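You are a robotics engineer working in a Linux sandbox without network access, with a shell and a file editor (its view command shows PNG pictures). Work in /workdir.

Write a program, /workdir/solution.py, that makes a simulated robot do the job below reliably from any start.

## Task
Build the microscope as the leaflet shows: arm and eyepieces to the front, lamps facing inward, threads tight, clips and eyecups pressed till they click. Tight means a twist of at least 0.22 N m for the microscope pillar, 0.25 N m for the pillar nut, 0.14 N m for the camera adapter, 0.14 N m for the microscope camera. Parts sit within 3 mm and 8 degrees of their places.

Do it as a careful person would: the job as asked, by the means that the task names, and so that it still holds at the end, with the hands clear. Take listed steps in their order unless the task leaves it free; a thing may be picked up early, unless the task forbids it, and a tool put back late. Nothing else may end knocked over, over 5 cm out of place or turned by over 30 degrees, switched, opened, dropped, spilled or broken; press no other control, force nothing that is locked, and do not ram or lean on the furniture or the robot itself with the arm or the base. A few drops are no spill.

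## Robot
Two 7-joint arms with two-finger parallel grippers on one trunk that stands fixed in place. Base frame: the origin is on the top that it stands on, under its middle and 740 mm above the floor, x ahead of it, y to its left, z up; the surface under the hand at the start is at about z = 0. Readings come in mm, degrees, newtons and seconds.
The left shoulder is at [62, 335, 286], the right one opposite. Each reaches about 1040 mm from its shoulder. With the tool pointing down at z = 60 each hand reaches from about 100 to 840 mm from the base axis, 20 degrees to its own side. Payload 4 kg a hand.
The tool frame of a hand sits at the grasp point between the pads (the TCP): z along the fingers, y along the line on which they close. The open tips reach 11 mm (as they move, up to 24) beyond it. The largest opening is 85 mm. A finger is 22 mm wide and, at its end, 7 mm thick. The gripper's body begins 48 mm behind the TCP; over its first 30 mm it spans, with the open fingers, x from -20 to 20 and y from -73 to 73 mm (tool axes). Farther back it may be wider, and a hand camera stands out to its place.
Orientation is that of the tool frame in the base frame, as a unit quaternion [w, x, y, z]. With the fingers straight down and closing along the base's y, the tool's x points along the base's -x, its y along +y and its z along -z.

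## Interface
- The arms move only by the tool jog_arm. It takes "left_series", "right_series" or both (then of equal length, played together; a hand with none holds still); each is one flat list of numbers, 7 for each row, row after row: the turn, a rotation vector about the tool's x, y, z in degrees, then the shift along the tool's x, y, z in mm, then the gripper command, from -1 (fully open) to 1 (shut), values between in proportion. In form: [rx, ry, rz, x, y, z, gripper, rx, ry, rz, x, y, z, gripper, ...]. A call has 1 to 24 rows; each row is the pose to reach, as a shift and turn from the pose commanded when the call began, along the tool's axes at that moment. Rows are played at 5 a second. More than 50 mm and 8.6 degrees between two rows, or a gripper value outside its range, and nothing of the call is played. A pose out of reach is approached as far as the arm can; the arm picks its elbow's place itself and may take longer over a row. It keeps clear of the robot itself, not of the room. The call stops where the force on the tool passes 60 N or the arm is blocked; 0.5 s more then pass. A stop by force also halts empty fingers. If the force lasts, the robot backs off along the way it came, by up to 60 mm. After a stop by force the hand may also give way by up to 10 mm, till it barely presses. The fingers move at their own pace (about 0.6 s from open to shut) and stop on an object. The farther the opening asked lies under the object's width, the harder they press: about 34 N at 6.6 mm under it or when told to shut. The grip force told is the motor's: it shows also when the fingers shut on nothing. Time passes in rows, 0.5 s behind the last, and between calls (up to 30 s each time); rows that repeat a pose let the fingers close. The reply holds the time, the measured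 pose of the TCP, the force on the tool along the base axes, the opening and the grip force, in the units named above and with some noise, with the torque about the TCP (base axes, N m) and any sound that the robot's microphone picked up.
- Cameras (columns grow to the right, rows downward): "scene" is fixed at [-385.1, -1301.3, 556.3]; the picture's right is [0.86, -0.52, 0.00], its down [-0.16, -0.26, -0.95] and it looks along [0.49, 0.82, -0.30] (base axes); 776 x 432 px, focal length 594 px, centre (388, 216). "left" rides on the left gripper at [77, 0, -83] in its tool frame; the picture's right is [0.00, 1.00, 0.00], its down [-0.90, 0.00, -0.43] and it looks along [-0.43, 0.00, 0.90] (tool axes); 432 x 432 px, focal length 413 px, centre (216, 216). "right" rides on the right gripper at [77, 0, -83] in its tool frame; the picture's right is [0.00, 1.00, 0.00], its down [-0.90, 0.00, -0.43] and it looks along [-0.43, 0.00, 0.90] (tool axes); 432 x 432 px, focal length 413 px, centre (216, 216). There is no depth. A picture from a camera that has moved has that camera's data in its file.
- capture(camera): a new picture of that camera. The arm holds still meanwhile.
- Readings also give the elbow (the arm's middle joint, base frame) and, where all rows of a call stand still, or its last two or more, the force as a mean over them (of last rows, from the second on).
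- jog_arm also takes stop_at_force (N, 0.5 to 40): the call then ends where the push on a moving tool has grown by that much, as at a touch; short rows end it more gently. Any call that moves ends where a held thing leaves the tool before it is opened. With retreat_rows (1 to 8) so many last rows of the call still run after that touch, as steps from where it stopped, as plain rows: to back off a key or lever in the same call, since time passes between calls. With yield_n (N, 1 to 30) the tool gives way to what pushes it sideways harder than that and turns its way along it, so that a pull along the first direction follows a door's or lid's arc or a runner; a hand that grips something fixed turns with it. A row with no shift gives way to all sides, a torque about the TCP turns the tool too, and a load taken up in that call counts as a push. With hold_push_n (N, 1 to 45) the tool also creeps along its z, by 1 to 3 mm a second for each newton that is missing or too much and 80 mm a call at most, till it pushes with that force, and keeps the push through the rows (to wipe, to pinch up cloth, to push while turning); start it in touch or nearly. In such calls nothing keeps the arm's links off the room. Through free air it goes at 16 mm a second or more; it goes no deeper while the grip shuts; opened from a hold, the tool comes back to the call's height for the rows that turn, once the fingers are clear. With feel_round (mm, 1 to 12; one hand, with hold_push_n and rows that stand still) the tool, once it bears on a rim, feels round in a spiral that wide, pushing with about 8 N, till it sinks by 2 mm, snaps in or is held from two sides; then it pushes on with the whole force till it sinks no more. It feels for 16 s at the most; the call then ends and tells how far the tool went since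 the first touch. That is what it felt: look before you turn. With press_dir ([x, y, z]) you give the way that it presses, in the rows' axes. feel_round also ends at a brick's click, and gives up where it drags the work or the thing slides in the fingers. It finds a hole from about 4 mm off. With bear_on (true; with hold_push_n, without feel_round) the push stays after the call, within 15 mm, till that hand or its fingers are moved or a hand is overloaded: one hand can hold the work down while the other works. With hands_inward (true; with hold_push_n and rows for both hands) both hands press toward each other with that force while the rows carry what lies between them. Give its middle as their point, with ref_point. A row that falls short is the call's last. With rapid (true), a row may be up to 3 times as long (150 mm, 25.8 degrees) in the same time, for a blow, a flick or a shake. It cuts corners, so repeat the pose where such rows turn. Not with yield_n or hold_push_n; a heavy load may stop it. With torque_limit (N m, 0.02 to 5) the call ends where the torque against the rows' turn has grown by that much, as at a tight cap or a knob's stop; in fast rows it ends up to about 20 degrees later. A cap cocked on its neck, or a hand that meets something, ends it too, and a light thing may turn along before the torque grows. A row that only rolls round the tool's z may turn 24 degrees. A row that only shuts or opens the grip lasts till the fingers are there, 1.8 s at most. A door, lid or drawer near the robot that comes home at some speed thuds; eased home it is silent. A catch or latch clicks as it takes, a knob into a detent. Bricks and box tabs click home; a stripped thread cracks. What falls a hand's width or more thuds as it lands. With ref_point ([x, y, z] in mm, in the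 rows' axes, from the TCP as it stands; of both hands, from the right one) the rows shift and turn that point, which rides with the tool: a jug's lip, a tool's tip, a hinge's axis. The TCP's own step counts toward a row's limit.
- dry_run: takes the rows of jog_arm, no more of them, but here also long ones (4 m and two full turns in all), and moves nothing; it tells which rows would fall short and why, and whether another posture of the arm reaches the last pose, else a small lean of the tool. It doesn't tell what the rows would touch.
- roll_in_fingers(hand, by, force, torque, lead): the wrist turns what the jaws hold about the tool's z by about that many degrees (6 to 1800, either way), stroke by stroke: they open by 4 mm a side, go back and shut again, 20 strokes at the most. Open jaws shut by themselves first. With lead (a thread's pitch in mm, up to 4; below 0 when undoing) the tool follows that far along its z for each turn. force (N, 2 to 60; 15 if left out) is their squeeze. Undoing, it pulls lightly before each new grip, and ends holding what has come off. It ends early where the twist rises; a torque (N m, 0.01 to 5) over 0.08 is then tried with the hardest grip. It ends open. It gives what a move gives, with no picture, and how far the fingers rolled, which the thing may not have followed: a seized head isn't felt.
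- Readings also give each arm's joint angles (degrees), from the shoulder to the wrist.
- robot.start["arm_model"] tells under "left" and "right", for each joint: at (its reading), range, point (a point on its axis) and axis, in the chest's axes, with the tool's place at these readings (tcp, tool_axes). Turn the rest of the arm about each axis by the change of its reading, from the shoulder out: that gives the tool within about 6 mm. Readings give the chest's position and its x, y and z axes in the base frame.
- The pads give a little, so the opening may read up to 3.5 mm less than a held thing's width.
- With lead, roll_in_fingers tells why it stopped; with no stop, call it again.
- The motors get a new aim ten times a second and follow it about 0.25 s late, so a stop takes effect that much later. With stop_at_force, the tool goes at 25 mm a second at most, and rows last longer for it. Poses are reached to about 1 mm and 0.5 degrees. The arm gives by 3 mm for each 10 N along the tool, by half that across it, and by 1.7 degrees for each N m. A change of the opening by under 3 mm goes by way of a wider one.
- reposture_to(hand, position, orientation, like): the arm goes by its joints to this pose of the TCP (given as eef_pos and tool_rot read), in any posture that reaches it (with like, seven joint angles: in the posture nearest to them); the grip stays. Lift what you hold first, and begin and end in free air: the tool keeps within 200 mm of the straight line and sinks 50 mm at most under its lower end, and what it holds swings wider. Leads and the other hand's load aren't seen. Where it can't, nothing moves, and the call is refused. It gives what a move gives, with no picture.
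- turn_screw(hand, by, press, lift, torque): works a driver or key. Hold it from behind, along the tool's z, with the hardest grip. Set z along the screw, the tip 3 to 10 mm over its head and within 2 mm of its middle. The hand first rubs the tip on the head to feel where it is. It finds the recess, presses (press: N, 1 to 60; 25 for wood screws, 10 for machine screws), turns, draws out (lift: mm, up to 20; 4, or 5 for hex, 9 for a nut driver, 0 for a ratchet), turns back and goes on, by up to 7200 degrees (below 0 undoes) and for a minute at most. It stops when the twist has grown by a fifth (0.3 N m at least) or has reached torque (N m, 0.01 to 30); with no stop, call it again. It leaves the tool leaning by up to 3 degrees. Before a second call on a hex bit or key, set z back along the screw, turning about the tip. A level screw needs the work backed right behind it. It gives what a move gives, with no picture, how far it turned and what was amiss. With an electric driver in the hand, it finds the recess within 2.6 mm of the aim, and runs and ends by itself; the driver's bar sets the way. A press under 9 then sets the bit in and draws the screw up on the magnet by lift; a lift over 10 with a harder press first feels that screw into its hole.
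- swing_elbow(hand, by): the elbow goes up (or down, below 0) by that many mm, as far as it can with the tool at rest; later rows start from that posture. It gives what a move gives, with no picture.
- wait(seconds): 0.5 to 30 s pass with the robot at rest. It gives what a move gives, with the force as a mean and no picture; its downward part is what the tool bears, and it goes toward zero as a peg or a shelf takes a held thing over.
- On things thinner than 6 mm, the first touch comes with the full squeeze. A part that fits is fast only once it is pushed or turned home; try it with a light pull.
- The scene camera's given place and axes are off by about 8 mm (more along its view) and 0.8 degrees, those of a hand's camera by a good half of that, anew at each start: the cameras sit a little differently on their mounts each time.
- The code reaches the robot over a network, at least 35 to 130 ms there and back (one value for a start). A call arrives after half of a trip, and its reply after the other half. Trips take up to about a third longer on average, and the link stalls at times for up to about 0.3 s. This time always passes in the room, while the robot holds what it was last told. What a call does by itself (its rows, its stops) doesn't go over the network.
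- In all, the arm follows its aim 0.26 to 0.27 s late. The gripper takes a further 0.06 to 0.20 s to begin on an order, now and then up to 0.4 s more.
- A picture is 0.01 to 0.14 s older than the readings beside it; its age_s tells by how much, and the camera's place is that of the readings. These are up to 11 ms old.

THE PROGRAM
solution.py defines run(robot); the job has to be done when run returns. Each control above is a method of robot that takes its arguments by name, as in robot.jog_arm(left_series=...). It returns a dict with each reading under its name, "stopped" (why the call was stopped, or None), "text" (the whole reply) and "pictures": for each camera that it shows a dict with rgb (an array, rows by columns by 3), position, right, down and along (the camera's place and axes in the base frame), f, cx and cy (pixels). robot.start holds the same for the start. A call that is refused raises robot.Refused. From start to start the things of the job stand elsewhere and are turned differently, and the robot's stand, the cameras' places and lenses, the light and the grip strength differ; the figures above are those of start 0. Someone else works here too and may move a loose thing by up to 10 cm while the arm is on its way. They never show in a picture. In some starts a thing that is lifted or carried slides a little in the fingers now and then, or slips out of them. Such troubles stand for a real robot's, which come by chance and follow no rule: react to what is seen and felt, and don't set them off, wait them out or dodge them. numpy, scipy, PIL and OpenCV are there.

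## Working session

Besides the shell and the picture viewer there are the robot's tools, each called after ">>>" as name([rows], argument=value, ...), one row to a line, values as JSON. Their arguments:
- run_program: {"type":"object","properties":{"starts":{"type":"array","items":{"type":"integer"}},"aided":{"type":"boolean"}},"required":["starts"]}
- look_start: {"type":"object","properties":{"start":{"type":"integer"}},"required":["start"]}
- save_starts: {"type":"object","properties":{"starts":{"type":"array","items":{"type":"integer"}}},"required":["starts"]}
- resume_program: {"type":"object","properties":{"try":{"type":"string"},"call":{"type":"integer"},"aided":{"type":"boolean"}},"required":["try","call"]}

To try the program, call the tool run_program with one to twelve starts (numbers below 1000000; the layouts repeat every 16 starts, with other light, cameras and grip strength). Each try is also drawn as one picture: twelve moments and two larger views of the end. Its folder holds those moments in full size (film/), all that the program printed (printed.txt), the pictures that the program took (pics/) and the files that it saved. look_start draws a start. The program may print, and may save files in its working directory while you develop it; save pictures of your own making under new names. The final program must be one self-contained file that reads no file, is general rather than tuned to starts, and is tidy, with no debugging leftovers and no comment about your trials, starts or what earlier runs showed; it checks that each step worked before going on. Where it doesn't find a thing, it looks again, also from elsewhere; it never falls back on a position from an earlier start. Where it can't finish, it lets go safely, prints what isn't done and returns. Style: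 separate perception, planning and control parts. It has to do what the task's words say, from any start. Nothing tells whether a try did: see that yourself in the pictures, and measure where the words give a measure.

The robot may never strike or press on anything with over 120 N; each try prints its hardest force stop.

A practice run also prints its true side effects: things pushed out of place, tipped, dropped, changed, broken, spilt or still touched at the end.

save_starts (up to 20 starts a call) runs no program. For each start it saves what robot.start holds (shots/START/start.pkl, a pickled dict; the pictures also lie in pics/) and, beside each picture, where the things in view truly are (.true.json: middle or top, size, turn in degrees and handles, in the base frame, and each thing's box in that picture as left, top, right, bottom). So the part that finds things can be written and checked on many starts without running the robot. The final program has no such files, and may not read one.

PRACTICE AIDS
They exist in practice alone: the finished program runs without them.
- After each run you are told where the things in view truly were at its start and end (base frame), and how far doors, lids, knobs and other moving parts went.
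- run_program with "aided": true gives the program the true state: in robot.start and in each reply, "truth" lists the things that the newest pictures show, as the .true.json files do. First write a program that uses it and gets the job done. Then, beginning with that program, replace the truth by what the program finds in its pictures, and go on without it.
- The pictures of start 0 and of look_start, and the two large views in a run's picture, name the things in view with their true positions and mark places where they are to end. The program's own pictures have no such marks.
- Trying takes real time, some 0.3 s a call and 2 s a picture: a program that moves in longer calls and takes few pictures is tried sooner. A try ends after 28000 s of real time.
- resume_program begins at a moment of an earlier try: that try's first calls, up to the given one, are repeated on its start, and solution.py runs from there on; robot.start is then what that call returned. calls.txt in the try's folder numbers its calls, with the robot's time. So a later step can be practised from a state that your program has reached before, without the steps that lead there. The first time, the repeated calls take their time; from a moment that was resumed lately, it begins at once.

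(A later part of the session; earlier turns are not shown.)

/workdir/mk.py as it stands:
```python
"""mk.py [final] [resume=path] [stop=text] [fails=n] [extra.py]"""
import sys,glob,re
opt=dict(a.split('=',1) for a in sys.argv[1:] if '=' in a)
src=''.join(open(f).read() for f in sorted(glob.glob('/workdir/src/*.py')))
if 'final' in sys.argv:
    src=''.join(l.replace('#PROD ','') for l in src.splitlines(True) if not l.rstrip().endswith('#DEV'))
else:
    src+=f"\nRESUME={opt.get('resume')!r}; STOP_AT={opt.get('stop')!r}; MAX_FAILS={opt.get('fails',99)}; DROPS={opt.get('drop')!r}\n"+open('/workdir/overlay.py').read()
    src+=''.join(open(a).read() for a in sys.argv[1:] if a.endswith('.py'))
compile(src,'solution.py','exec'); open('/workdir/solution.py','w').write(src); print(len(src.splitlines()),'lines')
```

View /workdir/tmp/a.png

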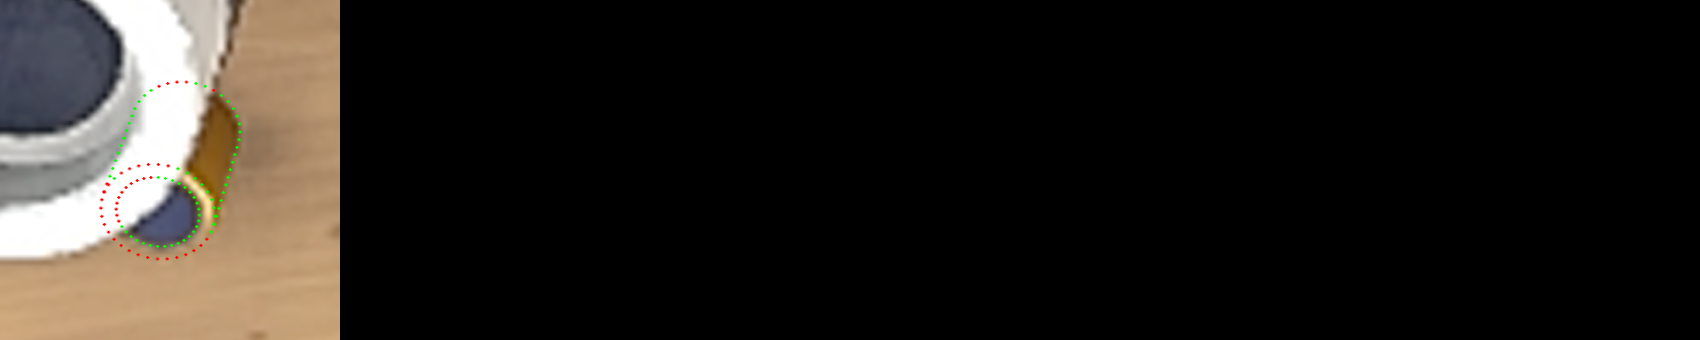

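```bash
cd /workdir; python3 mk.py fails=9; rm -rf tmp/src_run037; cp -r src tmp/src_run037; df -h /workdir | tail -1
```

```text
3242 lines
/dev/vda        252G  4.4G   77G   6% /
```

>>> run_program(starts=[84,85,86,87,88,89,90,91,92,93])

```text
start 84: the program ran to its end; ended at 2284 s after 1581 calls; force stops 0; side effects: none; picture: runs/037_start84/film.png
truly, at the start (base frame, mm): microscope base middle [324.0, -408.0, 21.0], turned -93.0 degrees; stage disc middle [288.0, -58.0, 16.0], turned -82.0 degrees; side lamp middle [540.0, -212.0, 45.0], turned -109.0 degrees; side lamp middle [606.0, -236.0, 45.0], turned -109.0 degrees; riser sleeve middle [584.0, -127.0, 52.0], turned 99.0 degrees; focus arm middle [397.0, -249.0, 30.0], turned -90.0 degrees; pillar collar middle [541.0, -23.0, 10.0], turned -147.0 degrees; zoom body middle [107.0, -725.0, 50.0], turned 32.0 degrees; viewing head middle [339.0, -576.0, 40.0], turned -88.0 degrees; relay lens middle [100.0, -432.0, 13.0], turned 108.0 degrees; eyepiece middle [253.0, -560.0, 26.0], turned -86.0 degrees; eyepiece middle [261.0, -668.0, 26.0], turned -100.0 degrees; stage clip middle [300.0, -125.0, 17.0], turned -82.0 degrees; stage clip middle [306.0, -166.0, 17.0], turned -82.0 degrees; microscope pillar middle [473.0, -499.0, 106.0], turned 8.0 degrees; pillar nut middle [237.0, -261.0, 10.0], turned 163.0 degrees
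truly, at the end (base frame, mm): microscope base middle [324.0, -408.0, 21.0], turned -93.0 degrees; stage disc middle [305.0, -407.0, 24.0], turned -101.0 degrees; side lamp middle [308.0, -351.0, 61.0], turned -93.0 degrees; side lamp middle [301.0, -463.0, 61.0], turned 87.0 degrees; riser sleeve middle [399.0, -412.0, 88.0], turned -119.0 degrees; focus arm middle [348.0, -409.0, 170.0], turned -93.0 degrees; pillar collar middle [400.0, -412.0, 210.0], turned -143.0 degrees; zoom body middle [305.0, -407.0, 158.0], turned 147.0 degrees; viewing head middle [290.0, -407.0, 237.0], turned -92.0 degrees; eyepiece middle [256.0, -375.0, 268.0], turned -133.0 degrees; eyepiece middle [254.0, -437.0, 268.0], turned -91.0 degrees; stage clip middle [334.0, -386.0, 31.0], turned -93.0 degrees; stage clip middle [331.0, -430.0, 31.0], turned -94.0 degrees; microscope pillar middle [399.0, -412.0, 126.0], turned 149.0 degrees; pillar nut middle [399.0, -412.0, 230.0], turned 132.0 degrees; camera adapter middle [314.0, -408.0, 275.0], turned 22.0 degrees
The lamp has slid in the fingers by 1 mm and 2 degrees.
Trying to fit the collar: the collar has slipped out of the fingers.
The microscope is built.

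start 85: the program ran to its end; ended at 2295 s after 1636 calls; force stops 0; side effects: none; picture: runs/037_start85/film.png
truly, at the start (base frame, mm): microscope base middle [346.0, -354.0, 21.0], turned -92.0 degrees; stage disc middle [212.0, -56.0, 16.0], turned -126.0 degrees; side lamp middle [373.0, -48.0, 45.0], turned -91.0 degrees; side lamp middle [443.0, -49.0, 45.0], turned -91.0 degrees; riser sleeve middle [300.0, -542.0, 52.0], turned -91.0 degrees; focus arm middle [397.0, -199.0, 30.0], turned -90.0 degrees; pillar collar middle [566.0, -177.0, 10.0], turned 102.0 degrees; zoom body middle [133.0, -502.0, 50.0], turned 149.0 degrees; viewing head middle [393.0, -539.0, 40.0], turned 178.0 degrees; relay lens middle [267.0, -490.0, 13.0], turned 62.0 degrees; eyepiece middle [226.0, -553.0, 26.0], turned -101.0 degrees; eyepiece middle [188.0, -624.0, 26.0], turned -126.0 degrees; stage clip middle [174.0, -112.0, 17.0], turned -126.0 degrees; stage clip middle [175.0, -145.0, 9.0], turned 53.0 degrees; microscope pillar middle [588.0, -51.0, 106.0], turned 36.0 degrees; camera adapter middle [324.0, -708.0, 22.0], turned 31.0 degrees
truly, at the end (base frame, mm): microscope base middle [347.0, -354.0, 21.0], turned -92.0 degrees; stage disc middle [326.0, -353.0, 24.0], turned 157.0 degrees; side lamp middle [328.0, -297.0, 61.0], turned -92.0 degrees; side lamp middle [325.0, -410.0, 61.0], turned 88.0 degrees; riser sleeve middle [422.0, -356.0, 88.0], turned -98.0 degrees; focus arm middle [371.0, -354.0, 170.0], turned -92.0 degrees; pillar collar middle [422.0, -356.0, 210.0], turned 50.0 degrees; zoom body middle [327.0, -352.0, 158.0], turned -140.0 degrees; viewing head middle [312.0, -352.0, 237.0], turned -91.0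 degrees; eyepiece middle [276.0, -382.0, 268.0], turned -157.0 degrees; stage clip middle [355.0, -332.0, 31.0], turned -92.0 degrees; stage clip middle [354.0, -377.0, 31.0], turned -90.0 degrees; microscope pillar middle [422.0, -356.0, 126.0], turned 53.0 degrees; pillar nut middle [421.0, -356.0, 230.0], turned 105.0 degrees; camera adapter middle [337.0, -352.0, 275.0], turned 131.0 degrees; microscope camera middle [336.0, -352.0, 314.0], turned 91.0 degrees
The pillar has slid in the fingers by 2 mm and 1 degrees.
The microscope is built.

start 86: the program ran to its end; ended at 2282 s after 1608 calls; force stops 0; side effects: none; picture: runs/037_start86/film.png
truly, at the start (base frame, mm): microscope base middle [363.0, -16.0, 21.0], turned -91.0 degrees; stage disc middle [214.0, 316.0, 16.0], turned -71.0 degrees; side lamp middle [469.0, 264.0, 45.0], turned -92.0 degrees; side lamp middle [539.0, 261.0, 45.0], turned -92.0 degrees; riser sleeve middle [268.0, 143.0, 52.0], turned 59.0 degrees; focus arm middle [393.0, 146.0, 30.0], turned -93.0 degrees; pillar collar middle [118.0, 48.0, 10.0], turned -37.0 degrees; zoom body middle [144.0, -42.0, 50.0], turned 143.0 degrees; viewing head middle [381.0, -181.0, 40.0], turned -91.0 degrees; relay lens middle [135.0, -178.0, 13.0], turned -97.0 degrees; eyepiece middle [237.0, -336.0, 26.0], turned -71.0 degrees; stage clip middle [238.0, 252.0, 17.0], turned -71.0 degrees; stage clip middle [251.0, 212.0, 17.0], turned -71.0 degrees; microscope pillar middle [520.0, 165.0, 106.0], turned 62.0 degrees; camera adapter middle [471.0, -172.0, 22.0], turned 21.0 degrees; microscope camera middle [484.0, -314.0, 23.0], turned -175.0 degrees
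truly, at the end (base frame, mm): microscope base middle [363.0, -15.0, 21.0], turned -91.0 degrees; stage disc middle [343.0, -15.0, 24.0], turned -102.0 degrees; side lamp middle [344.0, 41.0, 61.0], turned -91.0 degrees; side lamp middle [343.0, -71.0, 61.0], turned 89.0 degrees; focus arm middle [387.0, -16.0, 170.0], turned -91.0 degrees; pillar collar middle [438.0, -16.0, 210.0], turned -99.0 degrees; zoom body middle [344.0, -15.0, 158.0], turned -161.0 degrees; viewing head middle [328.0, -15.0, 237.0], turned -90.0 degrees; eyepiece middle [293.0, 16.0, 268.0], turned -134.0 degrees; eyepiece middle [293.0, -46.0, 268.0], turned -96.0 degrees; stage clip middle [371.0, -38.0, 31.0], turned -89.0 degrees; microscope pillar middle [438.0, -16.0, 126.0], turned 67.0 degrees; pillar nut middle [438.0, -16.0, 230.0], turned -171.0 degrees; camera adapter middle [353.0, -15.0, 275.0], turned 74.0 degrees; microscope camera middle [353.0, -15.0, 314.0], turned -177.0 degrees; eyecup middle [273.0, -47.0, 288.0], turned -114.0 degrees
The camera has slid in the fingers by 7 mm and 0 degrees.
The microscope is built.

start 87: the program ran to its end; ended at 2224 s after 1689 calls; force stops 0; side effects: none; picture: runs/037_start87/film.png
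truly, at the start (base frame, mm): microscope base middle [288.0, -416.0, 21.0], turned -90.0 degrees; side lamp middle [363.0, -142.0, 45.0], turned -90.0 degrees; side lamp middle [433.0, -142.0, 45.0], turned -90.0 degrees; riser sleeve middle [433.0, -472.0, 52.0], turned -81.0 degrees; focus arm middle [355.0, -252.0, 30.0], turned -88.0 degrees; pillar collar middle [547.0, -88.0, 10.0], turned -93.0 degrees; zoom body middle [377.0, -774.0, 50.0], turned -39.0 degrees; viewing head middle [300.0, -575.0, 40.0], turned -85.0 degrees; relay lens middle [422.0, -685.0, 13.0], turned -124.0 degrees; eyepiece middle [183.0, -542.0, 26.0], turned -114.0 degrees; eyepiece middle [188.0, -652.0, 26.0], turned -61.0 degrees; stage clip middle [122.0, -166.0, 17.0], turned -63.0 degrees; stage clip middle [177.0, -232.0, 5.0], turned 68.0 degrees; microscope pillar middle [447.0, -362.0, 106.0], turned -82.0 degrees; pillar nut middle [522.0, -168.0, 10.0], turned -157.0 degrees; camera adapter middle [35.0, -480.0, 22.0], turned -13.0 degrees
truly, at the end (base frame, mm): microscope base middle [288.0, -416.0, 21.0], turned -90.0 degrees; stage disc middle [268.0, -416.0, 24.0], turned -19.0 degrees; side lamp middle [269.0, -360.0, 61.0], turned -90.0 degrees; side lamp middle [268.0, -472.0, 61.0], turned 90.0 degrees; riser sleeve middle [363.0, -416.0, 88.0], turned 93.0 degrees; focus arm middle [312.0, -416.0, 170.0], turned -91.0 degrees; pillar collar middle [363.0, -416.0, 210.0], turned -100.0 degrees; zoom body middle [268.0, -415.0, 158.0], turned 48.0 degrees; viewing head middle [253.0, -414.0, 237.0], turned -90.0 degrees; eyepiece middle [218.0, -445.0, 268.0], turned -156.0 degrees; stage clip middle [296.0, -394.0, 31.0], turned -90.0 degrees; stage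 clip middle [296.0, -438.0, 31.0], turned -92.0 degrees; microscope pillar middle [363.0, -416.0, 126.0], turned -74.0 degrees; pillar nut middle [363.0, -416.0, 230.0], turned 171.0 degrees; camera adapter middle [278.0, -415.0, 275.0], turned -170.0 degrees; microscope camera middle [278.0, -415.0, 314.0], turned 0.0 degrees
The microscope is built.

start 88: the program ran to its end; ended at 2492 s after 1712 calls; force stops 7, the hardest at 82 N; side effects: wj green phone is still touched; picture: runs/037_start88/film.png
truly, at the start (base frame, mm): microscope base middle [278.0, -565.0, 21.0], turned -96.0 degrees; stage disc middle [207.0, -213.0, 16.0], turned -94.0 degrees; side lamp middle [479.0, -368.0, 45.0], turned -89.0 degrees; side lamp middle [549.0, -366.0, 45.0], turned -89.0 degrees; riser sleeve middle [438.0, -654.0, 52.0], turned 78.0 degrees; focus arm middle [347.0, -399.0, 30.0], turned -90.0 degrees; pillar collar middle [546.0, -241.0, 10.0], turned 174.0 degrees; zoom body middle [27.0, -634.0, 50.0], turned 24.0 degrees; viewing head middle [329.0, -734.0, 40.0], turned 2.0 degrees; relay lens middle [205.0, -880.0, 13.0], turned 71.0 degrees; eyepiece middle [243.0, -770.0, 26.0], turned -77.0 degrees; eyepiece middle [273.0, -901.0, 26.0], turned -54.0 degrees; stage clip middle [189.0, -265.0, 9.0], turned -150.0 degrees; stage clip middle [202.0, -322.0, 17.0], turned -94.0 degrees; microscope pillar middle [448.0, -535.0, 106.0], turned -93.0 degrees; pillar nut middle [22.0, -504.0, 10.0], turned -154.0 degrees
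truly, at the end (base frame, mm): microscope base middle [278.0, -564.0, 21.0], turned -96.0 degrees; stage disc middle [258.0, -562.0, 24.0], turned 170.0 degrees; side lamp middle [265.0, -506.0, 61.0], turned -96.0 degrees; side lamp middle [252.0, -618.0, 61.0], turned 84.0 degrees; riser sleeve middle [352.0, -573.0, 88.0], turned 102.0 degrees; focus arm middle [302.0, -568.0, 170.0], turned -95.0 degrees; pillar collar middle [353.0, -572.0, 210.0], turned 167.0 degrees; zoom body middle [258.0, -563.0, 158.0], turned 127.0 degrees; viewing head middle [243.0, -560.0, 237.0], turned -99.0 degrees; eyepiece middle [416.0, 156.0, 15.0], turned 41.0 degrees; eyepiece middle [213.0, -524.0, 268.0], turned -79.0 degrees; stage clip middle [284.0, -587.0, 31.0], turned -97.0 degrees; stage clip middle [289.0, -544.0, 31.0], turned -95.0 degrees; microscope pillar middle [353.0, -573.0, 126.0], turned -91.0 degrees; pillar nut middle [353.0, -573.0, 230.0], turned -38.0 degrees; camera adapter middle [268.0, -564.0, 275.0], turned 88.0 degrees
The camera has slid in the fingers by 4 mm and 0 degrees.
Trying to fit the first eyepiece: the eyepiece has slipped out of the fingers.
The eyepiece has slid in the fingers by 3 mm and 1 degrees.
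Trying to fit the second eyepiece: the right arm was stopped: stopped in row 9 (right hand): the held thing left the tool; the commanded pose is now the measured one.
The eyepiece has slid in the fingers by 1 mm and 11 degrees.
Trying to fit the second eyepiece: the eyepiece is not where it seemed to be.
Trying to fit the second eyepiece: the left arm was stopped: stopped in row 14 (left hand): the force on the tool passed its limit at 60 N (the readings are from after the stop); the commanded pose is now the measured one.
Trying to fit the second eyepiece: the left arm was stopped: stopped in row 1 (left hand): the force on the tool passed its limit at 70 N (the readings are from after the stop); the commanded pose is now the measured one.
Trying to fit the second eyepiece: the left arm was stopped: stopped in row 1 (left hand): the force on the tool passed its limit at 64 N (the readings are from after the stop); the commanded pose is now the measured one.
A look is left out: the right arm was stopped: stopped in row 10 (right hand): the arm was blocked (hand on something outside); the commanded pose is now the measured one.
Trying to fit the second eyepiece: the left arm was stopped: stopped in row 14 (left hand): the force on the tool passed its limit at 60 N (the readings are from after the stop); the commanded pose is now the measured one.
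Trying to fit the second eyepiece: the left arm was stopped: stopped in row 1 (left hand): the force on the tool passed its limit at 82 N (the readings are from after the stop); the commanded pose is now the measured one.
A look is left out: the left arm was stopped: stopped in row 4 (left hand): the force on the tool passed its limit at 67 N (the readings are from after the stop); the commanded pose is now the measured one.
Trying to fit the second eyepiece: the left arm was stopped: stopped in row 14 (left hand): the force on the tool passed its limit at 60 N (the readings are from after the stop); the commanded pose is now the measured one.
Giving up: dev: too many troubles.
Not done: fit the second eyepiece, fit the first eyecup, make sure that the first eyecup holds, fit the second eyecup, make sure that the second eyecup holds, make sure that the arm points to the front, make sure that the head points to the front.

start 89: the program ran to its end; ended at 2177 s after 1552 calls; force stops 0; side effects: none; picture: runs/037_start89/film.png
truly, at the start (base frame, mm): microscope base middle [151.0, -173.0, 21.0], turned 91.0 degrees; stage disc middle [230.0, 109.0, 16.0], turned -86.0 degrees; side lamp middle [421.0, 109.0, 13.0], turned 77.0 degrees; side lamp middle [445.0, 121.0, 45.0], turned -82.0 degrees; riser sleeve middle [338.0, -276.0, 52.0], turned 3.0 degrees; focus arm middle [395.0, -62.0, 30.0], turned -84.0 degrees; pillar collar middle [562.0, -71.0, 10.0], turned -12.0 degrees; zoom body middle [171.0, -503.0, 50.0], turned -40.0 degrees; viewing head middle [355.0, -383.0, 40.0], turned -66.0 degrees; relay lens middle [454.0, -324.0, 13.0], turned -86.0 degrees; eyepiece middle [185.0, -418.0, 26.0], turned -113.0 degrees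; eyepiece middle [252.0, -400.0, 26.0], turned -92.0 degrees; stage clip middle [236.0, 41.0, 17.0], turned -86.0 degrees; stage clip middle [254.0, -6.0, 17.0], turned -14.0 degrees; microscope pillar middle [404.0, -220.0, 106.0], turned -88.0 degrees; pillar nut middle [563.0, 74.0, 10.0], turned -118.0 degrees
truly, at the end (base frame, mm): microscope base middle [151.0, -173.0, 21.0], turned 91.0 degrees; stage disc middle [172.0, -172.0, 24.0], turned -108.0 degrees; side lamp middle [170.0, -116.0, 61.0], turned -89.0 degrees; side lamp middle [173.0, -228.0, 61.0], turned 91.0 degrees; focus arm middle [128.0, -172.0, 170.0], turned 92.0 degrees; pillar collar middle [76.0, -174.0, 210.0], turned -72.0 degrees; zoom body middle [172.0, -170.0, 158.0], turned 21.0 degrees; viewing head middle [187.0, -170.0, 237.0], turned 91.0 degrees; eyepiece middle [222.0, -138.0, 268.0], turned -23.0 degrees; eyepiece middle [223.0, -200.0, 268.0], turned -55.0 degrees; stage clip middle [144.0, -195.0, 31.0], turned 90.0 degrees; pillar nut middle [77.0, -174.0, 230.0], turned 162.0 degrees; camera adapter middle [163.0, -171.0, 275.0], turned 113.0 degrees; microscope camera middle [163.0, -171.0, 314.0], turned -176.0 degrees; eyecup middle [243.0, -200.0, 288.0], turned -142.0 degrees; eyecup middle [242.0, -138.0, 288.0], turned -46.0 degrees
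The nut has slid in the fingers by 1 mm and 7 degrees.
The microscope is built.

start 90: the program ran to its end; ended at 2257 s after 1729 calls; force stops 0; side effects: none; picture: runs/037_start90/film.png
truly, at the start (base frame, mm): microscope base middle [310.0, -415.0, 21.0], turned -93.0 degrees; stage disc middle [234.0, -108.0, 16.0], turned -64.0 degrees; side lamp middle [406.0, -134.0, 13.0], turned 121.0 degrees; side lamp middle [463.0, -101.0, 45.0], turned -63.0 degrees; riser sleeve middle [472.0, -381.0, 52.0], turned -1.0 degrees; focus arm middle [418.0, -251.0, 30.0], turned -90.0 degrees; pillar collar middle [558.0, -289.0, 10.0], turned 50.0 degrees; zoom body middle [482.0, -666.0, 50.0], turned 100.0 degrees; viewing head middle [355.0, -576.0, 40.0], turned -89.0 degrees; relay lens middle [258.0, -628.0, 13.0], turned 166.0 degrees; eyepiece middle [219.0, -553.0, 26.0], turned -72.0 degrees; eyepiece middle [183.0, -693.0, 26.0], turned -61.0 degrees; stage clip middle [265.0, -168.0, 17.0], turned -64.0 degrees; stage clip middle [283.0, -206.0, 17.0], turned -64.0 degrees; microscope pillar middle [469.0, -502.0, 106.0], turned -59.0 degrees; pillar nut middle [566.0, -136.0, 10.0], turned -135.0 degrees
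truly, at the end (base frame, mm): microscope base middle [310.0, -415.0, 21.0], turned -93.0 degrees; stage disc middle [291.0, -414.0, 24.0], turned -142.0 degrees; side lamp middle [287.0, -470.0, 61.0], turned 87.0 degrees; side lamp middle [294.0, -358.0, 61.0], turned -93.0 degrees; riser sleeve middle [386.0, -420.0, 88.0], turned 156.0 degrees; focus arm middle [335.0, -416.0, 170.0], turned -94.0 degrees; pillar collar middle [386.0, -420.0, 210.0], turned 9.0 degrees; zoom body middle [291.0, -413.0, 158.0], turned -161.0 degrees; viewing head middle [275.0, -412.0, 237.0], turned -93.0 degrees; eyepiece middle [242.0, -379.0, 268.0], turned -1.0 degrees; stage clip middle [320.0, -394.0, 31.0], turned -94.0 degrees; stage clip middle [317.0, -437.0, 31.0], turned -94.0 degrees; microscope pillar middle [385.0, -420.0, 126.0], turned 35.0 degrees; pillar nut middle [385.0, -420.0, 230.0], turned -165.0 degrees; camera adapter middle [300.0, -414.0, 275.0], turned 64.0 degrees; microscope camera middle [300.0, -414.0, 314.0], turned -1.0 degrees
The lamp has slid in the fingers by 1 mm and 2 degrees.
The adapter has slid in the fingers by 3 mm and 0 degrees.
The camera has slid in the fingers by 3 mm and 1 degrees.
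The eyepiece has slid in the fingers by 3 mm and 2 degrees.
The microscope is built.

start 91: the program ran to its end; ended at 739 s after 508 calls; force stops 0; side effects: none; picture: runs/037_start91/film.png
truly, at the start (base frame, mm): microscope base middle [338.0, -16.0, 21.0], turned -90.0 degrees; side lamp middle [450.0, 262.0, 45.0], turned -91.0 degrees; side lamp middle [520.0, 261.0, 45.0], turned -91.0 degrees; riser sleeve middle [585.0, 152.0, 52.0], turned -143.0 degrees; focus arm middle [430.0, 144.0, 30.0], turned -89.0 degrees; zoom body middle [101.0, 45.0, 50.0], turned 72.0 degrees; viewing head middle [382.0, -176.0, 40.0], turned -90.0 degrees; relay lens middle [332.0, -361.0, 13.0], turned -167.0 degrees; eyepiece middle [222.0, -148.0, 26.0], turned -114.0 degrees; eyepiece middle [233.0, -316.0, 26.0], turned -77.0 degrees; microscope pillar middle [485.0, -209.0, 106.0], turned -33.0 degrees; pillar nut middle [369.0, 351.0, 10.0], turned -138.0 degrees; camera adapter middle [453.0, -342.0, 22.0], turned -110.0 degrees; microscope camera middle [175.0, -215.0, 23.0], turned 163.0 degrees; eyecup middle [322.0, -264.0, 9.0], turned -110.0 degrees; eyecup middle [417.0, -281.0, 9.0], turned -89.0 degrees
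truly, at the end (base frame, mm): microscope base middle [338.0, -16.0, 21.0], turned -90.0 degrees; stage disc middle [319.0, -16.0, 24.0], turned -4.0 degrees; side lamp middle [450.0, 262.0, 45.0], turned -91.0 degrees; side lamp middle [520.0, 261.0, 45.0], turned -91.0 degrees; riser sleeve middle [585.0, 152.0, 52.0], turned -143.0 degrees; focus arm middle [430.0, 144.0, 30.0], turned -89.0 degrees; zoom body middle [101.0, 45.0, 50.0], turned 72.0 degrees; viewing head middle [382.0, -176.0, 40.0], turned -90.0 degrees; relay lens middle [332.0, -361.0, 13.0], turned -167.0 degrees; eyepiece middle [222.0, -148.0, 26.0], turned -114.0 degrees; eyepiece middle [233.0, -316.0, 26.0], turned -77.0 degrees; stage clip middle [303.0, 26.0, 26.0], turned 117.0 degrees; stage clip middle [346.0, 6.0, 31.0], turned -91.0 degrees; microscope pillar middle [485.0, -209.0, 106.0], turned -33.0 degrees; pillar nut middle [369.0, 351.0, 10.0], turned -138.0 degrees; camera adapter middle [453.0, -342.0, 22.0], turned -110.0 degrees
Trying to fit the second clip: the clip has slipped out of the fingers.
Trying to fit the second clip: no hand can bring the clip to its place.
Trying to fit the second clip: no hand can bring the clip to its place.
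Trying to fit the second clip: no hand can bring the clip to its place.
Trying to fit the second clip: no hand can bring the clip to its place.
Trying to fit the second clip: no hand can bring the clip to its place.
Trying to fit the second clip: no hand can bring the clip to its place.
Trying to fit the second clip: no hand can bring the clip to its place.
Trying to fit the second clip: no hand can bring the clip to its place.
Trying to fit the second clip: no hand can bring the clip to its place.
Giving up: dev: too many troubles.
Not done: fit the second clip, straighten the second clip, make sure that the second clip holds, fit the first lamp, fit the second lamp, fit the pillar, make sure that the pillar is tight, fit the riser sleeve, fit the focus arm, fit the collar, fit the pillar nut, turn the arm to the front, fit the zoom body, fit the viewing head, straighten the head by the viewing head, fit the relay lens, fit the camera adapter, straighten the head by the camera adapter, fit the camera, turn the head to the front, fit the first eyepiece, fit the second eyepiece, fit the first eyecup, make sure that the first eyecup holds, fit the second eyecup, make sure that the second eyecup holds, make sure that the arm points to the front, make sure that the head points to the front.

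start 92: the program ran to its end; ended at 2567 s after 1975 calls; force stops 0; side effects: none; picture: runs/037_start92/film.png
truly, at the start (base frame, mm): microscope base middle [319.0, -21.0, 21.0], turned -90.0 degrees; stage disc middle [205.0, 230.0, 16.0], turned -79.0 degrees; side lamp middle [401.0, 261.0, 45.0], turned -88.0 degrees; side lamp middle [413.0, 300.0, 13.0], turned -134.0 degrees; riser sleeve middle [468.0, -116.0, 52.0], turned -150.0 degrees; focus arm middle [386.0, 140.0, 30.0], turned -95.0 degrees; pillar collar middle [325.0, 264.0, 10.0], turned 157.0 degrees; viewing head middle [381.0, -176.0, 40.0], turned -89.0 degrees; eyepiece middle [204.0, -206.0, 26.0], turned -59.0 degrees; eyepiece middle [261.0, -274.0, 26.0], turned -177.0 degrees; stage clip middle [219.0, 164.0, 17.0], turned -79.0 degrees; stage clip middle [241.0, 85.0, 5.0], turned -157.0 degrees; microscope pillar middle [463.0, 40.0, 106.0], turned -87.0 degrees; pillar nut middle [618.0, 270.0, 10.0], turned 129.0 degrees; camera adapter middle [471.0, -224.0, 22.0], turned 48.0 degrees; microscope camera middle [370.0, -352.0, 23.0], turned -88.0 degrees
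truly, at the end (base frame, mm): microscope base middle [319.0, -21.0, 21.0], turned -89.0 degrees; stage disc middle [299.0, -21.0, 24.0], turned -109.0 degrees; side lamp middle [299.0, 35.0, 61.0], turned -89.0 degrees; side lamp middle [300.0, -77.0, 61.0], turned 91.0 degrees; riser sleeve middle [394.0, -20.0, 88.0], turned 55.0 degrees; focus arm middle [344.0, -21.0, 170.0], turned -90.0 degrees; pillar collar middle [395.0, -20.0, 210.0], turned 122.0 degrees; zoom body middle [301.0, -21.0, 158.0], turned -89.0 degrees; viewing head middle [285.0, -22.0, 237.0], turned -88.0 degrees; eyepiece middle [249.0, 8.0, 268.0], turned -107.0 degrees; eyepiece middle [251.0, -54.0, 268.0], turned 138.0 degrees; stage clip middle [327.0, 1.0, 31.0], turned -89.0 degrees; stage clip middle [328.0, -42.0, 31.0], turned -91.0 degrees; microscope pillar middle [394.0, -20.0, 126.0], turned -168.0 degrees; pillar nut middle [394.0, -20.0, 230.0], turned 85.0 degrees; camera adapter middle [310.0, -21.0, 275.0], turned 110.0 degrees
The microscope is built.

start 93: the program ran to its end; ended at 2183 s after 1523 calls; force stops 2, the hardest at 65 N; side effects: wj white phone is still touched; picture: runs/037_start93/film.png
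truly, at the start (base frame, mm): microscope base middle [166.0, -570.0, 21.0], turned 107.0 degrees; stage disc middle [170.0, -207.0, 16.0], turned -52.0 degrees; side lamp middle [375.0, -220.0, 45.0], turned -79.0 degrees; side lamp middle [417.0, -204.0, 13.0], turned -12.0 degrees; riser sleeve middle [589.0, -372.0, 52.0], turned -141.0 degrees; focus arm middle [445.0, -375.0, 30.0], turned -95.0 degrees; pillar collar middle [567.0, -161.0, 10.0], turned -51.0 degrees; zoom body middle [317.0, -858.0, 50.0], turned 159.0 degrees; viewing head middle [440.0, -678.0, 40.0], turned -155.0 degrees; relay lens middle [237.0, -721.0, 13.0], turned -22.0 degrees; eyepiece middle [337.0, -723.0, 26.0], turned -121.0 degrees; eyepiece middle [197.0, -785.0, 26.0], turned -95.0 degrees; stage clip middle [214.0, -259.0, 17.0], turned -52.0 degrees; microscope pillar middle [405.0, -531.0, 106.0], turned -26.0 degrees; pillar nut middle [586.0, -281.0, 10.0], turned -165.0 degrees; camera adapter middle [459.0, -784.0, 22.0], turned 83.0 degrees
truly, at the end (base frame, mm): microscope base middle [165.0, -570.0, 21.0], turned 107.0 degrees; stage disc middle [184.0, -565.0, 24.0], turned -124.0 degrees; side lamp middle [200.0, -619.0, 61.0], turned 107.0 degrees; side lamp middle [512.0, 216.0, 9.0], turned -52.0 degrees; riser sleeve middle [589.0, -372.0, 52.0], turned -141.0 degrees; focus arm middle [445.0, -375.0, 30.0], turned -95.0 degrees; pillar collar middle [567.0, -161.0, 10.0], turned -51.0 degrees; zoom body middle [317.0, -858.0, 50.0], turned 159.0 degrees; viewing head middle [440.0, -678.0, 40.0], turned -155.0 degrees; relay lens middle [237.0, -721.0, 13.0], turned -22.0 degrees; eyepiece middle [337.0, -723.0, 26.0], turned -121.0 degrees;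 eyepiece middle [197.0, -785.0, 26.0], turned -95.0 degrees; stage clip middle [164.0, -594.0, 31.0], turned 107.0 degrees; stage clip middle [151.0, -551.0, 31.0], turned 108.0 degrees; microscope pillar middle [405.0, -531.0, 106.0], turned -26.0 degrees; pillar nut middle [586.0, -281.0, 10.0], turned -165.0 degrees
Trying to fit the second clip: the right arm was stopped: stopped in row 7 (right hand): the force on the tool passed its limit at 65 N (the readings are from after the stop); the commanded pose is now the measured one.
Trying to fit the second clip: the fingers missed the clip.
Trying to fit the second clip: the clip is not where it seemed to be.
Trying to fit the second clip: the clip is not where it seemed to be.
Trying to fit the second clip: the clip is not where it seemed to be.
Trying to fit the second clip: the clip is not to be seen.
A look is left out: the right arm was stopped: stopped in row 1 (right hand): the arm was blocked (hand on something outside); the commanded pose is now the measured one.
Trying to fit the second clip: the right arm was stopped: stopped in row 10 (right hand): the arm was blocked (hand on something outside); the commanded pose is now the measured one.
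Trying to fit the second lamp: the left arm was stopped: stopped in row 15 (left hand): the arm was blocked (hand on something outside); the commanded pose is now the measured one.
Trying to fit the second lamp: the right arm was stopped: stopped in row 1 (right hand): the force on the tool passed its limit at 62 N (the readings are from after the stop); the commanded pose is now the measured one.
Trying to fit the second lamp: the right arm was stopped: stopped in row 1 (right hand): the arm was blocked (hand on something outside); the commanded pose is now the measured one.
Giving up: dev: too many troubles.
Not done: fit the second lamp, fit the pillar, make sure that the pillar is tight, fit the riser sleeve, fit the focus arm, fit the collar, fit the pillar nut, turn the arm to the front, fit the zoom body, fit the viewing head, straighten the head by the viewing head, fit the relay lens, fit the camera adapter, straighten the head by the camera adapter, fit the camera, turn the head to the front, fit the first eyepiece, fit the second eyepiece, fit the first eyecup, make sure that the first eyecup holds, fit the second eyecup, make sure that the second eyecup holds, make sure that the arm points to the front, make sure that the head points to the front.
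```

```bash
cd /workdir; grep -v '^ *[0-9]* *[0-9]*   \(lower\|force\)' runs/037_start93/log.txt | cut -c1-330 | sed -n 1,140p
```

```text
   8     22 strength [21.7, 23.5]
 112    136 untwist right [ 53.3 117.7 362.2] 0.00 [ 22.7   8.7 -75.7  99.3  13.   53.7 -10.8]
 118    147 mount left [ 4.47  0.96  3.39 -0.19 -0.56 -0.27]
 118    147 mount right [-6.52  3.74 -1.51 -0.67  0.09 -0.62]
 118    147 parts; missing [] racks 2 cpu 43 clip 226,-248,6 L0 q0.89 | head 445,-692,0 L0 q0.80 | disc 169,-207,12 L0 q0.84 | sleeve 587,-372,0 L0 q0.79 | eyecup 395,-814,0 L0 q0.81 | nut 585,-281,0 L0 q0.79 | arm 494,-380,0 L0 q0.68 | eyepiece 195,-784,0 L0 q0.75 | eyepiece 335,-723,0 L0 q0.74 | pillar 403,-530,0 L0 q0.64 | la
 151    226 mount left [ 4.24  0.91  3.33 -0.19 -0.56 -0.27]
 151    226 mount right [-6.64  3.56 -1.59 -0.68  0.1  -0.62]
 151    226 locate base [-0.15  0.03  0.   -0.    0.    0.03] 0.78 1379 k0151_0
 151    226 ===== fit the stage disc real 334 cpu 47
 156    232 plan disc right grip 0 tilt 45 az 345 len 4.60 cost 2.90
 160    240 seen disc [ 0.17 -0.19 -0.    0.    0.    0.  ] 0.66 k0160_1
 171    254 grip 57.40 29.1 [-0.06 -0.02  0.27] [-0.13 -0.09 -0.46  0.01 -0.06  0.04]
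 173    255 in hand [-0.21 -0.64  0.35 -0.44  0.61  0.01] 0.48 k0173_2
 179    265 hold 0.87 57.40 k0179_3
 184    269 hold 0.89 57.40 k0184_4
 184    269 locate base [-0.58 -0.36 -0.    0.   -0.    0.08] 0.71 527 k0184_5
 208    297 after [ 0.23  0.1  -0.69 -0.16 -0.07 -0.  ] 0.90 226 k0208_6
 208    297 ===== fit the first clip real 434 cpu 48
 211    297 plan clip right grip 0 tilt 15 az 0 len 6.57 cost 2.54
 217    309 seen clip [ 0.38 -0.38 -0.   -0.    0.   -0.2 ] 0.76 k0217_7
 230    324 grip 11.90 29.1 [0.   0.04 0.23] [-0.37 -0.23  0.23 -0.22  0.1  -0.14]
 232    325 in hand [-0.38 -0.01  0.31  0.    0.03  0.04] 0.82 k0232_8
 239    337 hold 0.87 11.90 k0239_9
 244    341 hold 0.80 11.90 k0244_10
 244    341 locate base [-0.02  0.32 -0.   -0.   -0.   -0.1 ] 0.84 955 k0244_11
 259    360   SOUND snap
 274    377 ===== straighten the first clip real 552 cpu 52
 274    377 locate first clip [ 0.26  0.09 -0.   -0.    0.    0.49] 0.90 144 k0274_12
 274    377 skew first clip 0.49
 274    377 ===== make sure that the first clip holds real 552 cpu 52
 274    377 ===== fit the second clip real 552 cpu 52
 290    400 parts; missing [] racks 2 cpu 58 clip 271,-298,6 L89 q0.67
 293    400 plan clip left grip 0 tilt -90 az 270 len 7.70 cost 13.06 via [498. 199.] up 0.00
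 297    410 seen clip [ 0.25 -0.   -0.25 -0.    0.21 -0.01] 0.67 k0297_13
 307    423 grip 12.10 28.8 [0.06 0.32 0.16] [ 0.05  0.12  0.41 -0.01 -0.28 -0.02]
 309    424 in hand [-0.02 -0.16 -0.08 -0.18  0.    0.01] 0.43 k0309_14
 314    432 hold 0.77 12.10 k0314_15
 346    477 parts; missing [] racks 2 cpu 62 clip 497,197,6 L90 q0.57
 349    477 plan clip right grip 0 tilt 45 az 90 len 3.50 cost 7.34
 351    483   STOPPED jog_arm stopped in row 7 (right hand): the force on the tool passed its limit at 65 N (the readings are from after the stop); the commanded pose is now the measured one
 351    483 PRINT Trying to fit the second clip: the right arm was stopped: stopped in row 7 (right hand): the force on the tool passed its limit at 65 N (the readings are from after the stop); the commanded pose is now the measured one.
 354    492 short right 25.70 1.81 [-56.3  14.9  31.5  86.   -9.1  82.2   9.4] joint angles: [-56.3, 14.9, 31.5, 86.0, -9.1, 82.2, 9.4]
right_elbow: [114.1, -425.0, 692.6]
right joints allow a turn about the tool's z of: [230.0, -170.0]
chest position: [0.1, -0.0, 285.8]
chest axes: [[1.0, -0.0001, 0.0], [0.0001, 1.0, 0.0], [0.0, 0.0, 1.0]]
stops so far: 1, the hardest at 65 N
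 373    522 parts; missing [] racks 2 cpu 66 clip 497,197,6 L90 q0.58
 376    522 plan clip right grip 0 tilt 45 az 90 len 3.50 cost 7.32
 381    534 seen clip [ 0.23 -0.02 -0.15 -0.1  -0.46 -0.02] 0.59 k0381_16
 392    547 grip 0.10 23.0 [-0.42  0.14 -0.03] [-0.54  0.71 -0.57  0.01  0.32  0.03]
 392    547 PRINT Trying to fit the second clip: the fingers missed the clip.
 421    596 parts; missing ['clip'] racks 2 cpu 70 
 421    596 PRINT Trying to fit the second clip: the clip is not where it seemed to be.
 436    622 parts; missing ['clip'] racks 2 cpu 72 head 445,-692,0 L0 q0.80 | sleeve 587,-372,0 L0 q0.79 | eyecup 395,-814,0 L0 q0.81 | nut 585,-281,0 L0 q0.79 | arm 494,-380,0 L0 q0.68 | eyepiece 195,-784,0 L0 q0.75 | eyepiece 335,-723,0 L0 q0.74 | pillar 403,-530,0 L0 q0.64 | lamp 370,-204,3 L3 q0.70 | adapter 457,-784,0 L0 q0
 451    641 relief clip [ 173.67 -573.91   28.9 ] 27.08 0.31 0.13 k0451_17
 565    778 parts; missing [] racks 2 cpu 114 head 445,-692,0 L0 q0.80 | sleeve 587,-372,0 L0 q0.79 | eyecup 395,-814,0 L0 q0.81 | nut 585,-281,0 L0 q0.79 | arm 494,-380,0 L0 q0.68 | eyepiece 195,-784,0 L0 q0.75 | eyepiece 335,-723,0 L0 q0.74 | pillar 403,-530,0 L0 q0.64 | lamp 370,-204,3 L3 q0.70 | adapter 457,-784,0 L0 q0.73 |
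 587    849 parts; missing ['clip'] racks 2 cpu 117 
 587    849 PRINT Trying to fit the second clip: the clip is not where it seemed to be.
 602    874 parts; missing ['clip'] racks 2 cpu 120 head 445,-692,0 L0 q0.80 | sleeve 587,-372,0 L0 q0.79 | eyecup 395,-814,0 L0 q0.81 | nut 585,-281,0 L0 q0.79 | arm 494,-380,0 L0 q0.68 | eyepiece 195,-784,0 L0 q0.75 | eyepiece 335,-723,0 L0 q0.74 | pillar 403,-530,0 L0 q0.64 | lamp 370,-204,3 L3 q0.70 | adapter 457,-784,0 L0 q
 616    893 relief clip [ 173.66 -573.82   29.02] 27.54 0.32 0.14 k0616_18
 727   1024 untwist right [ 37.3 102.8 362.3] 110.00 [ 38.3   9.5 -74.   98.7  30.1  62.5 -54.8]
 733   1036 parts; missing [] racks 2 cpu 164 head 445,-692,0 L0 q0.80 | sleeve 587,-372,0 L0 q0.79 | eyecup 395,-814,0 L0 q0.81 | nut 585,-281,0 L0 q0.79 | arm 494,-380,0 L0 q0.68 | eyepiece 195,-784,0 L0 q0.75 | eyepiece 335,-723,0 L0 q0.74 | pillar 403,-530,0 L0 q0.64 | lamp 370,-204,3 L3 q0.70 | adapter 457,-784,0 L0 q0.73 |
 753   1103 parts; missing ['clip'] racks 2 cpu 167 
 753   1103 PRINT Trying to fit the second clip: the clip is not where it seemed to be.
 770   1131 parts; missing ['clip'] racks 2 cpu 170 head 445,-692,0 L0 q0.80 | sleeve 587,-372,0 L0 q0.79 | eyecup 395,-814,0 L0 q0.81 | nut 585,-281,0 L0 q0.79 | arm 494,-380,0 L0 q0.68 | eyepiece 195,-784,0 L0 q0.75 | eyepiece 335,-723,0 L0 q0.74 | pillar 403,-530,0 L0 q0.64 | lamp 370,-204,3 L3 q0.70 | adapter 457,-784,0 L0 q
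 784   1152 relief clip [ 173.6  -573.72   28.64] 27.42 0.30 0.14 k0784_19
 901   1301 parts; missing ['clip'] racks 2 cpu 216 head 445,-692,0 L0 q0.80 | sleeve 587,-372,0 L0 q0.79 | eyecup 395,-814,0 L0 q0.81 | nut 585,-281,0 L0 q0.79 | arm 494,-380,0 L0 q0.68 | eyepiece 195,-784,0 L0 q0.75 | eyepiece 335,-723,0 L0 q0.74 | pillar 403,-530,0 L0 q0.64 | lamp 370,-204,3 L3 q0.70 | adapter 457,-784,0 L0 q
 901   1301 PRINT Trying to fit the second clip: the clip is not to be seen.
 913   1345 relief clip [ 173.4  -574.4    29.16] 27.34 0.33 0.14 k0913_20
1003   1455 untwist right [ 435.1 -385.9  412.4] 290.00 [-45.1 -15.1 -46.8 108.2  20.6  54.2 -53.2]
1027   1491 parts; missing [] racks 2 cpu 260 head 445,-692,0 L0 q0.80 | sleeve 587,-372,0 L0 q0.79 | eyecup 395,-814,0 L0 q0.81 | nut 585,-281,0 L0 q0.79 | arm 494,-380,0 L0 q0.68 | eyepiece 195,-784,0 L0 q0.75 | eyepiece 335,-723,0 L0 q0.74 | pillar 403,-530,0 L0 q0.64 | lamp 370,-204,3 L3 q0.70 | adapter 457,-784,0 L0 q0.73 |
1043   1551 short right 29.66 2.47 [ 43.7  51.9 -10.6  59.1   3.3  65.8  64.9] ngles: [43.7, 51.9, -10.6, 59.1, 3.3, 65.8, 64.9]
right_elbow: [303.2, -105.1, 546.7]
right hand out of reach, approached as far as the arm can: row 1
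chest position: [0.1, -0.0, 285.8]
chest axes: [[1.0, 0.0, -0.0001], [0.0, 1.0, -0.0002], [0.0001, 0.0002, 1.0]]
stops so far: 1, the hardest at 65 N
1045   1552   STOPPED jog_arm stopped in row 1 (right hand): the arm was blocked (hand on something outside); the commanded pose is now the measured one
1045   1552 PRINT A look is left out: the right arm was stopped: stopped in row 1 (right hand): the arm was blocked (hand on something outside); the commanded pose is now the measured one.
1045   1552 parts; missing [] racks 2 cpu 262 clip 494,121,6 L90 q0.56
1048   1552 plan clip right grip 0 tilt 90 az 90 len 7.70 cost 11.72 via [ 81. 208.] up 0.00
1052   1561 seen clip [ 0.34 -0.02 -0.22 -0.03 -0.09  0.03] 0.55 k1052_21
1065   1576 grip 12.00 28.7 [ 0.26 -0.45  0.13] [ 0.22 -0.24  0.37 -0.3   0.17  0.33]
1067   1577 in hand [ 0.07  0.13  0.11  0.23  0.2  -0.12] 0.62 k1067_22
1070   1584   STOPPED jog_arm stopped in row 10 (right hand): the arm was blocked (hand on something outside); the commanded pose is now the measured one
1070   1584 PRINT Trying to fit the second clip: the right arm was stopped: stopped in row 10 (right hand): the arm was blocked (hand on something outside); the commanded pose is now the measured one.
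1095   1620 parts; missing [] racks 2 cpu 267 head 445,-692,0 L0 q0.80 | sleeve 587,-372,0 L0 q0.79 | eyecup 395,-814,0 L0 q0.81 | nut 585,-281,0 L0 q0.79 | arm 494,-380,0 L0 q0.68 | eyepiece 195,-784,0 L0 q0.75 | eyepiece 335,-723,0 L0 q0.74 | pillar 403,-530,0 L0 q0.64 | lamp 370,-204,3 L3 q0.70 | adapter 457,-784,0 L0 q0.73 |
1112   1652 parts; missing [] racks 2 cpu 269 clip 496,151,6 L89 q0.62
1115   1652 plan clip right grip 0 tilt 90 az 270 len 7.70 cost 16.82 via [ 339. -122.] up 0.00
1119   1662 seen clip [ 0.02  0.02 -0.03 -0.03  0.23  0.01] 0.65 k1119_23
1130   1675 grip 12.10 28.7 [-0.27  0.07 -0.02] [ 0.05 -0.08  0.4  -0.24  0.06 -0.28]
1132   1676 in hand [-0.07  0.   -0.07 -0.07  0.09  0.04] 0.74 k1132_24
1137   1684 hold 0.74 12.10 k1137_25
1168   1726 parts; missing [] racks 2 cpu 277 clip 339,-120,6 L90 q0.64
1171   1726 plan clip left grip 0 tilt 35 az 270 len 4.76 cost 11.24 via [134. -94.] up 0.98
1175   1736 seen clip [ 0.01  0.01  0.06  0.17 -1.84  0.08] 0.70 k1175_26
1186   1749 grip 12.10 28.9 [-0.35  1.56  3.65] [-0.16  0.2  -0.71  0.15  0.09  0.38]
1188   1750 in hand [ 0.02 -0.04 -0.31  0.05  0.22 -0.08] 0.62 k1188_27
1194   1762 hold 0.73 12.10 k1194_28
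1222   1796 parts; missing [] racks 2 cpu 282 clip 133,-93,1 L11 q0.81
1227   1804 plan clip right grip 0 tilt 15 az 60 len 6.57 cost 1.99
1232   1813 seen clip [-0.05  0.01 -0.01  0.19  0.12  1.15] 0.81 k1232_29
1242   1825 grip 11.80 29.1 [0.1  0.18 0.06] [ 0.12 -0.57 -0.45 -0.18 -0.1   0.29]
1244   1827 in hand [-0.    0.34 -0.26 -0.28  0.37  0.04] 0.69 k1244_30
1250   1837 hold 0.45 11.50 k1250_31
1255   1840 hold 0.44 11.50 k1255_32
1255   1840 locate base [ 0.29  0.01  0.   -0.    0.   -0.02] 0.88 254 k1255_33
1272   1860   SOUND snap
1284   1874 ===== straighten the second clip real 2031 cpu 283
1284   1874 locate second clip [-0.   -0.11  0.    0.    0.    3.08] 0.89 177 k1284_34
1284   1874 skew second clip 3.08
1286   1874 plan clip right grip 0 tilt 15 az 120 len 6.57 cost 1.04
1290   1879 locate second clip [ 0.29 -0.03  0.   -0.    0.   -0.06] 0.90 192 k1290_35
1300   1891   SOUND pop
1301   1892 grip 12.00 28.8 [0.21 0.86 0.2 ] [ 0.26 -0.15 -0.15  0.37  0.2   0.35]
1302   1893   SOUND snap
1304   1896   SOUND pop
1305   1897   swivel 3.08 2.92 -0.01 None
1313   1906 locate second clip [ 0.48  0.11  0.   -0.    0.    0.64] 0.88 192 k1313_36
1313   1906 skew second clip 0.74
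1313   1906 ===== make sure that the second clip holds real 2049 cpu 284
1315   1906 plan clip right grip 0 tilt 15 az 120 len 6.57 cost 1.04
1319   1909 locate second clip [ 0.06 -0.13  0.   -0.    0.    0.15] 0.88 193 k1319_37
1330   1922   SOUND snap
1331   1923 grip 11.90 28.4 [1.54 1.63 0.09] [-0.19 -0.95 -0.54 -0.38  0.1  -0.17]
1339   1933 ===== fit the first lamp real 2065 cpu 284
1342   1933 plan lamp right grip 0 tilt 15 az 180 len 18.16 cost 1.87
1347   1943 seen lamp [ 0.87  0.69 -0.49  0.23 -0.32 -0.31] 0.70 k1347_38
1360   1959 grip 16.10 28.9 [ 0.07  0.22 -0.06] [-0.41 -0.26  0.63 -0.5   0.04  0.12]
1362   1960 in hand [-0.48 -0.21 -0.17  0.18  0.41 -0.06] 0.39 k1362_39
1369   1973 hold 0.54 16.10 k1369_40
1373   1975 hold 0.58 16.10 k1373_41
1373   1975 locate base [ 0.17 -0.03 -0.   -0.   -0.    0.01] 0.78 636 k1373_42
1400   2008 after [ 0.93  0.46 -0.31 -0.01  0.22 -0.3 ] 0.62 370 k1400_43
1400   2008 ===== fit the second lamp real 2119 cpu 287
1416   2029 parts; missing [] racks 2 cpu 290 lamp 410,-159,10 L88 q0.53
1419   2029 plan lamp left grip 3 tilt -90 az 270 len 14.00 cost 10.09 via [530. 350.] up 0.01
1423   2038 seen lamp [-0.27 -0.32 -0.3   0.52 -0.3  -0.06] 0.57 k1423_44
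1436   2053 grip 29.30 28.9 [-0.08 -0.25  0.13] [ 0.46 -0.15 -0.22 -0.19 -0.19  0.1 ]
```

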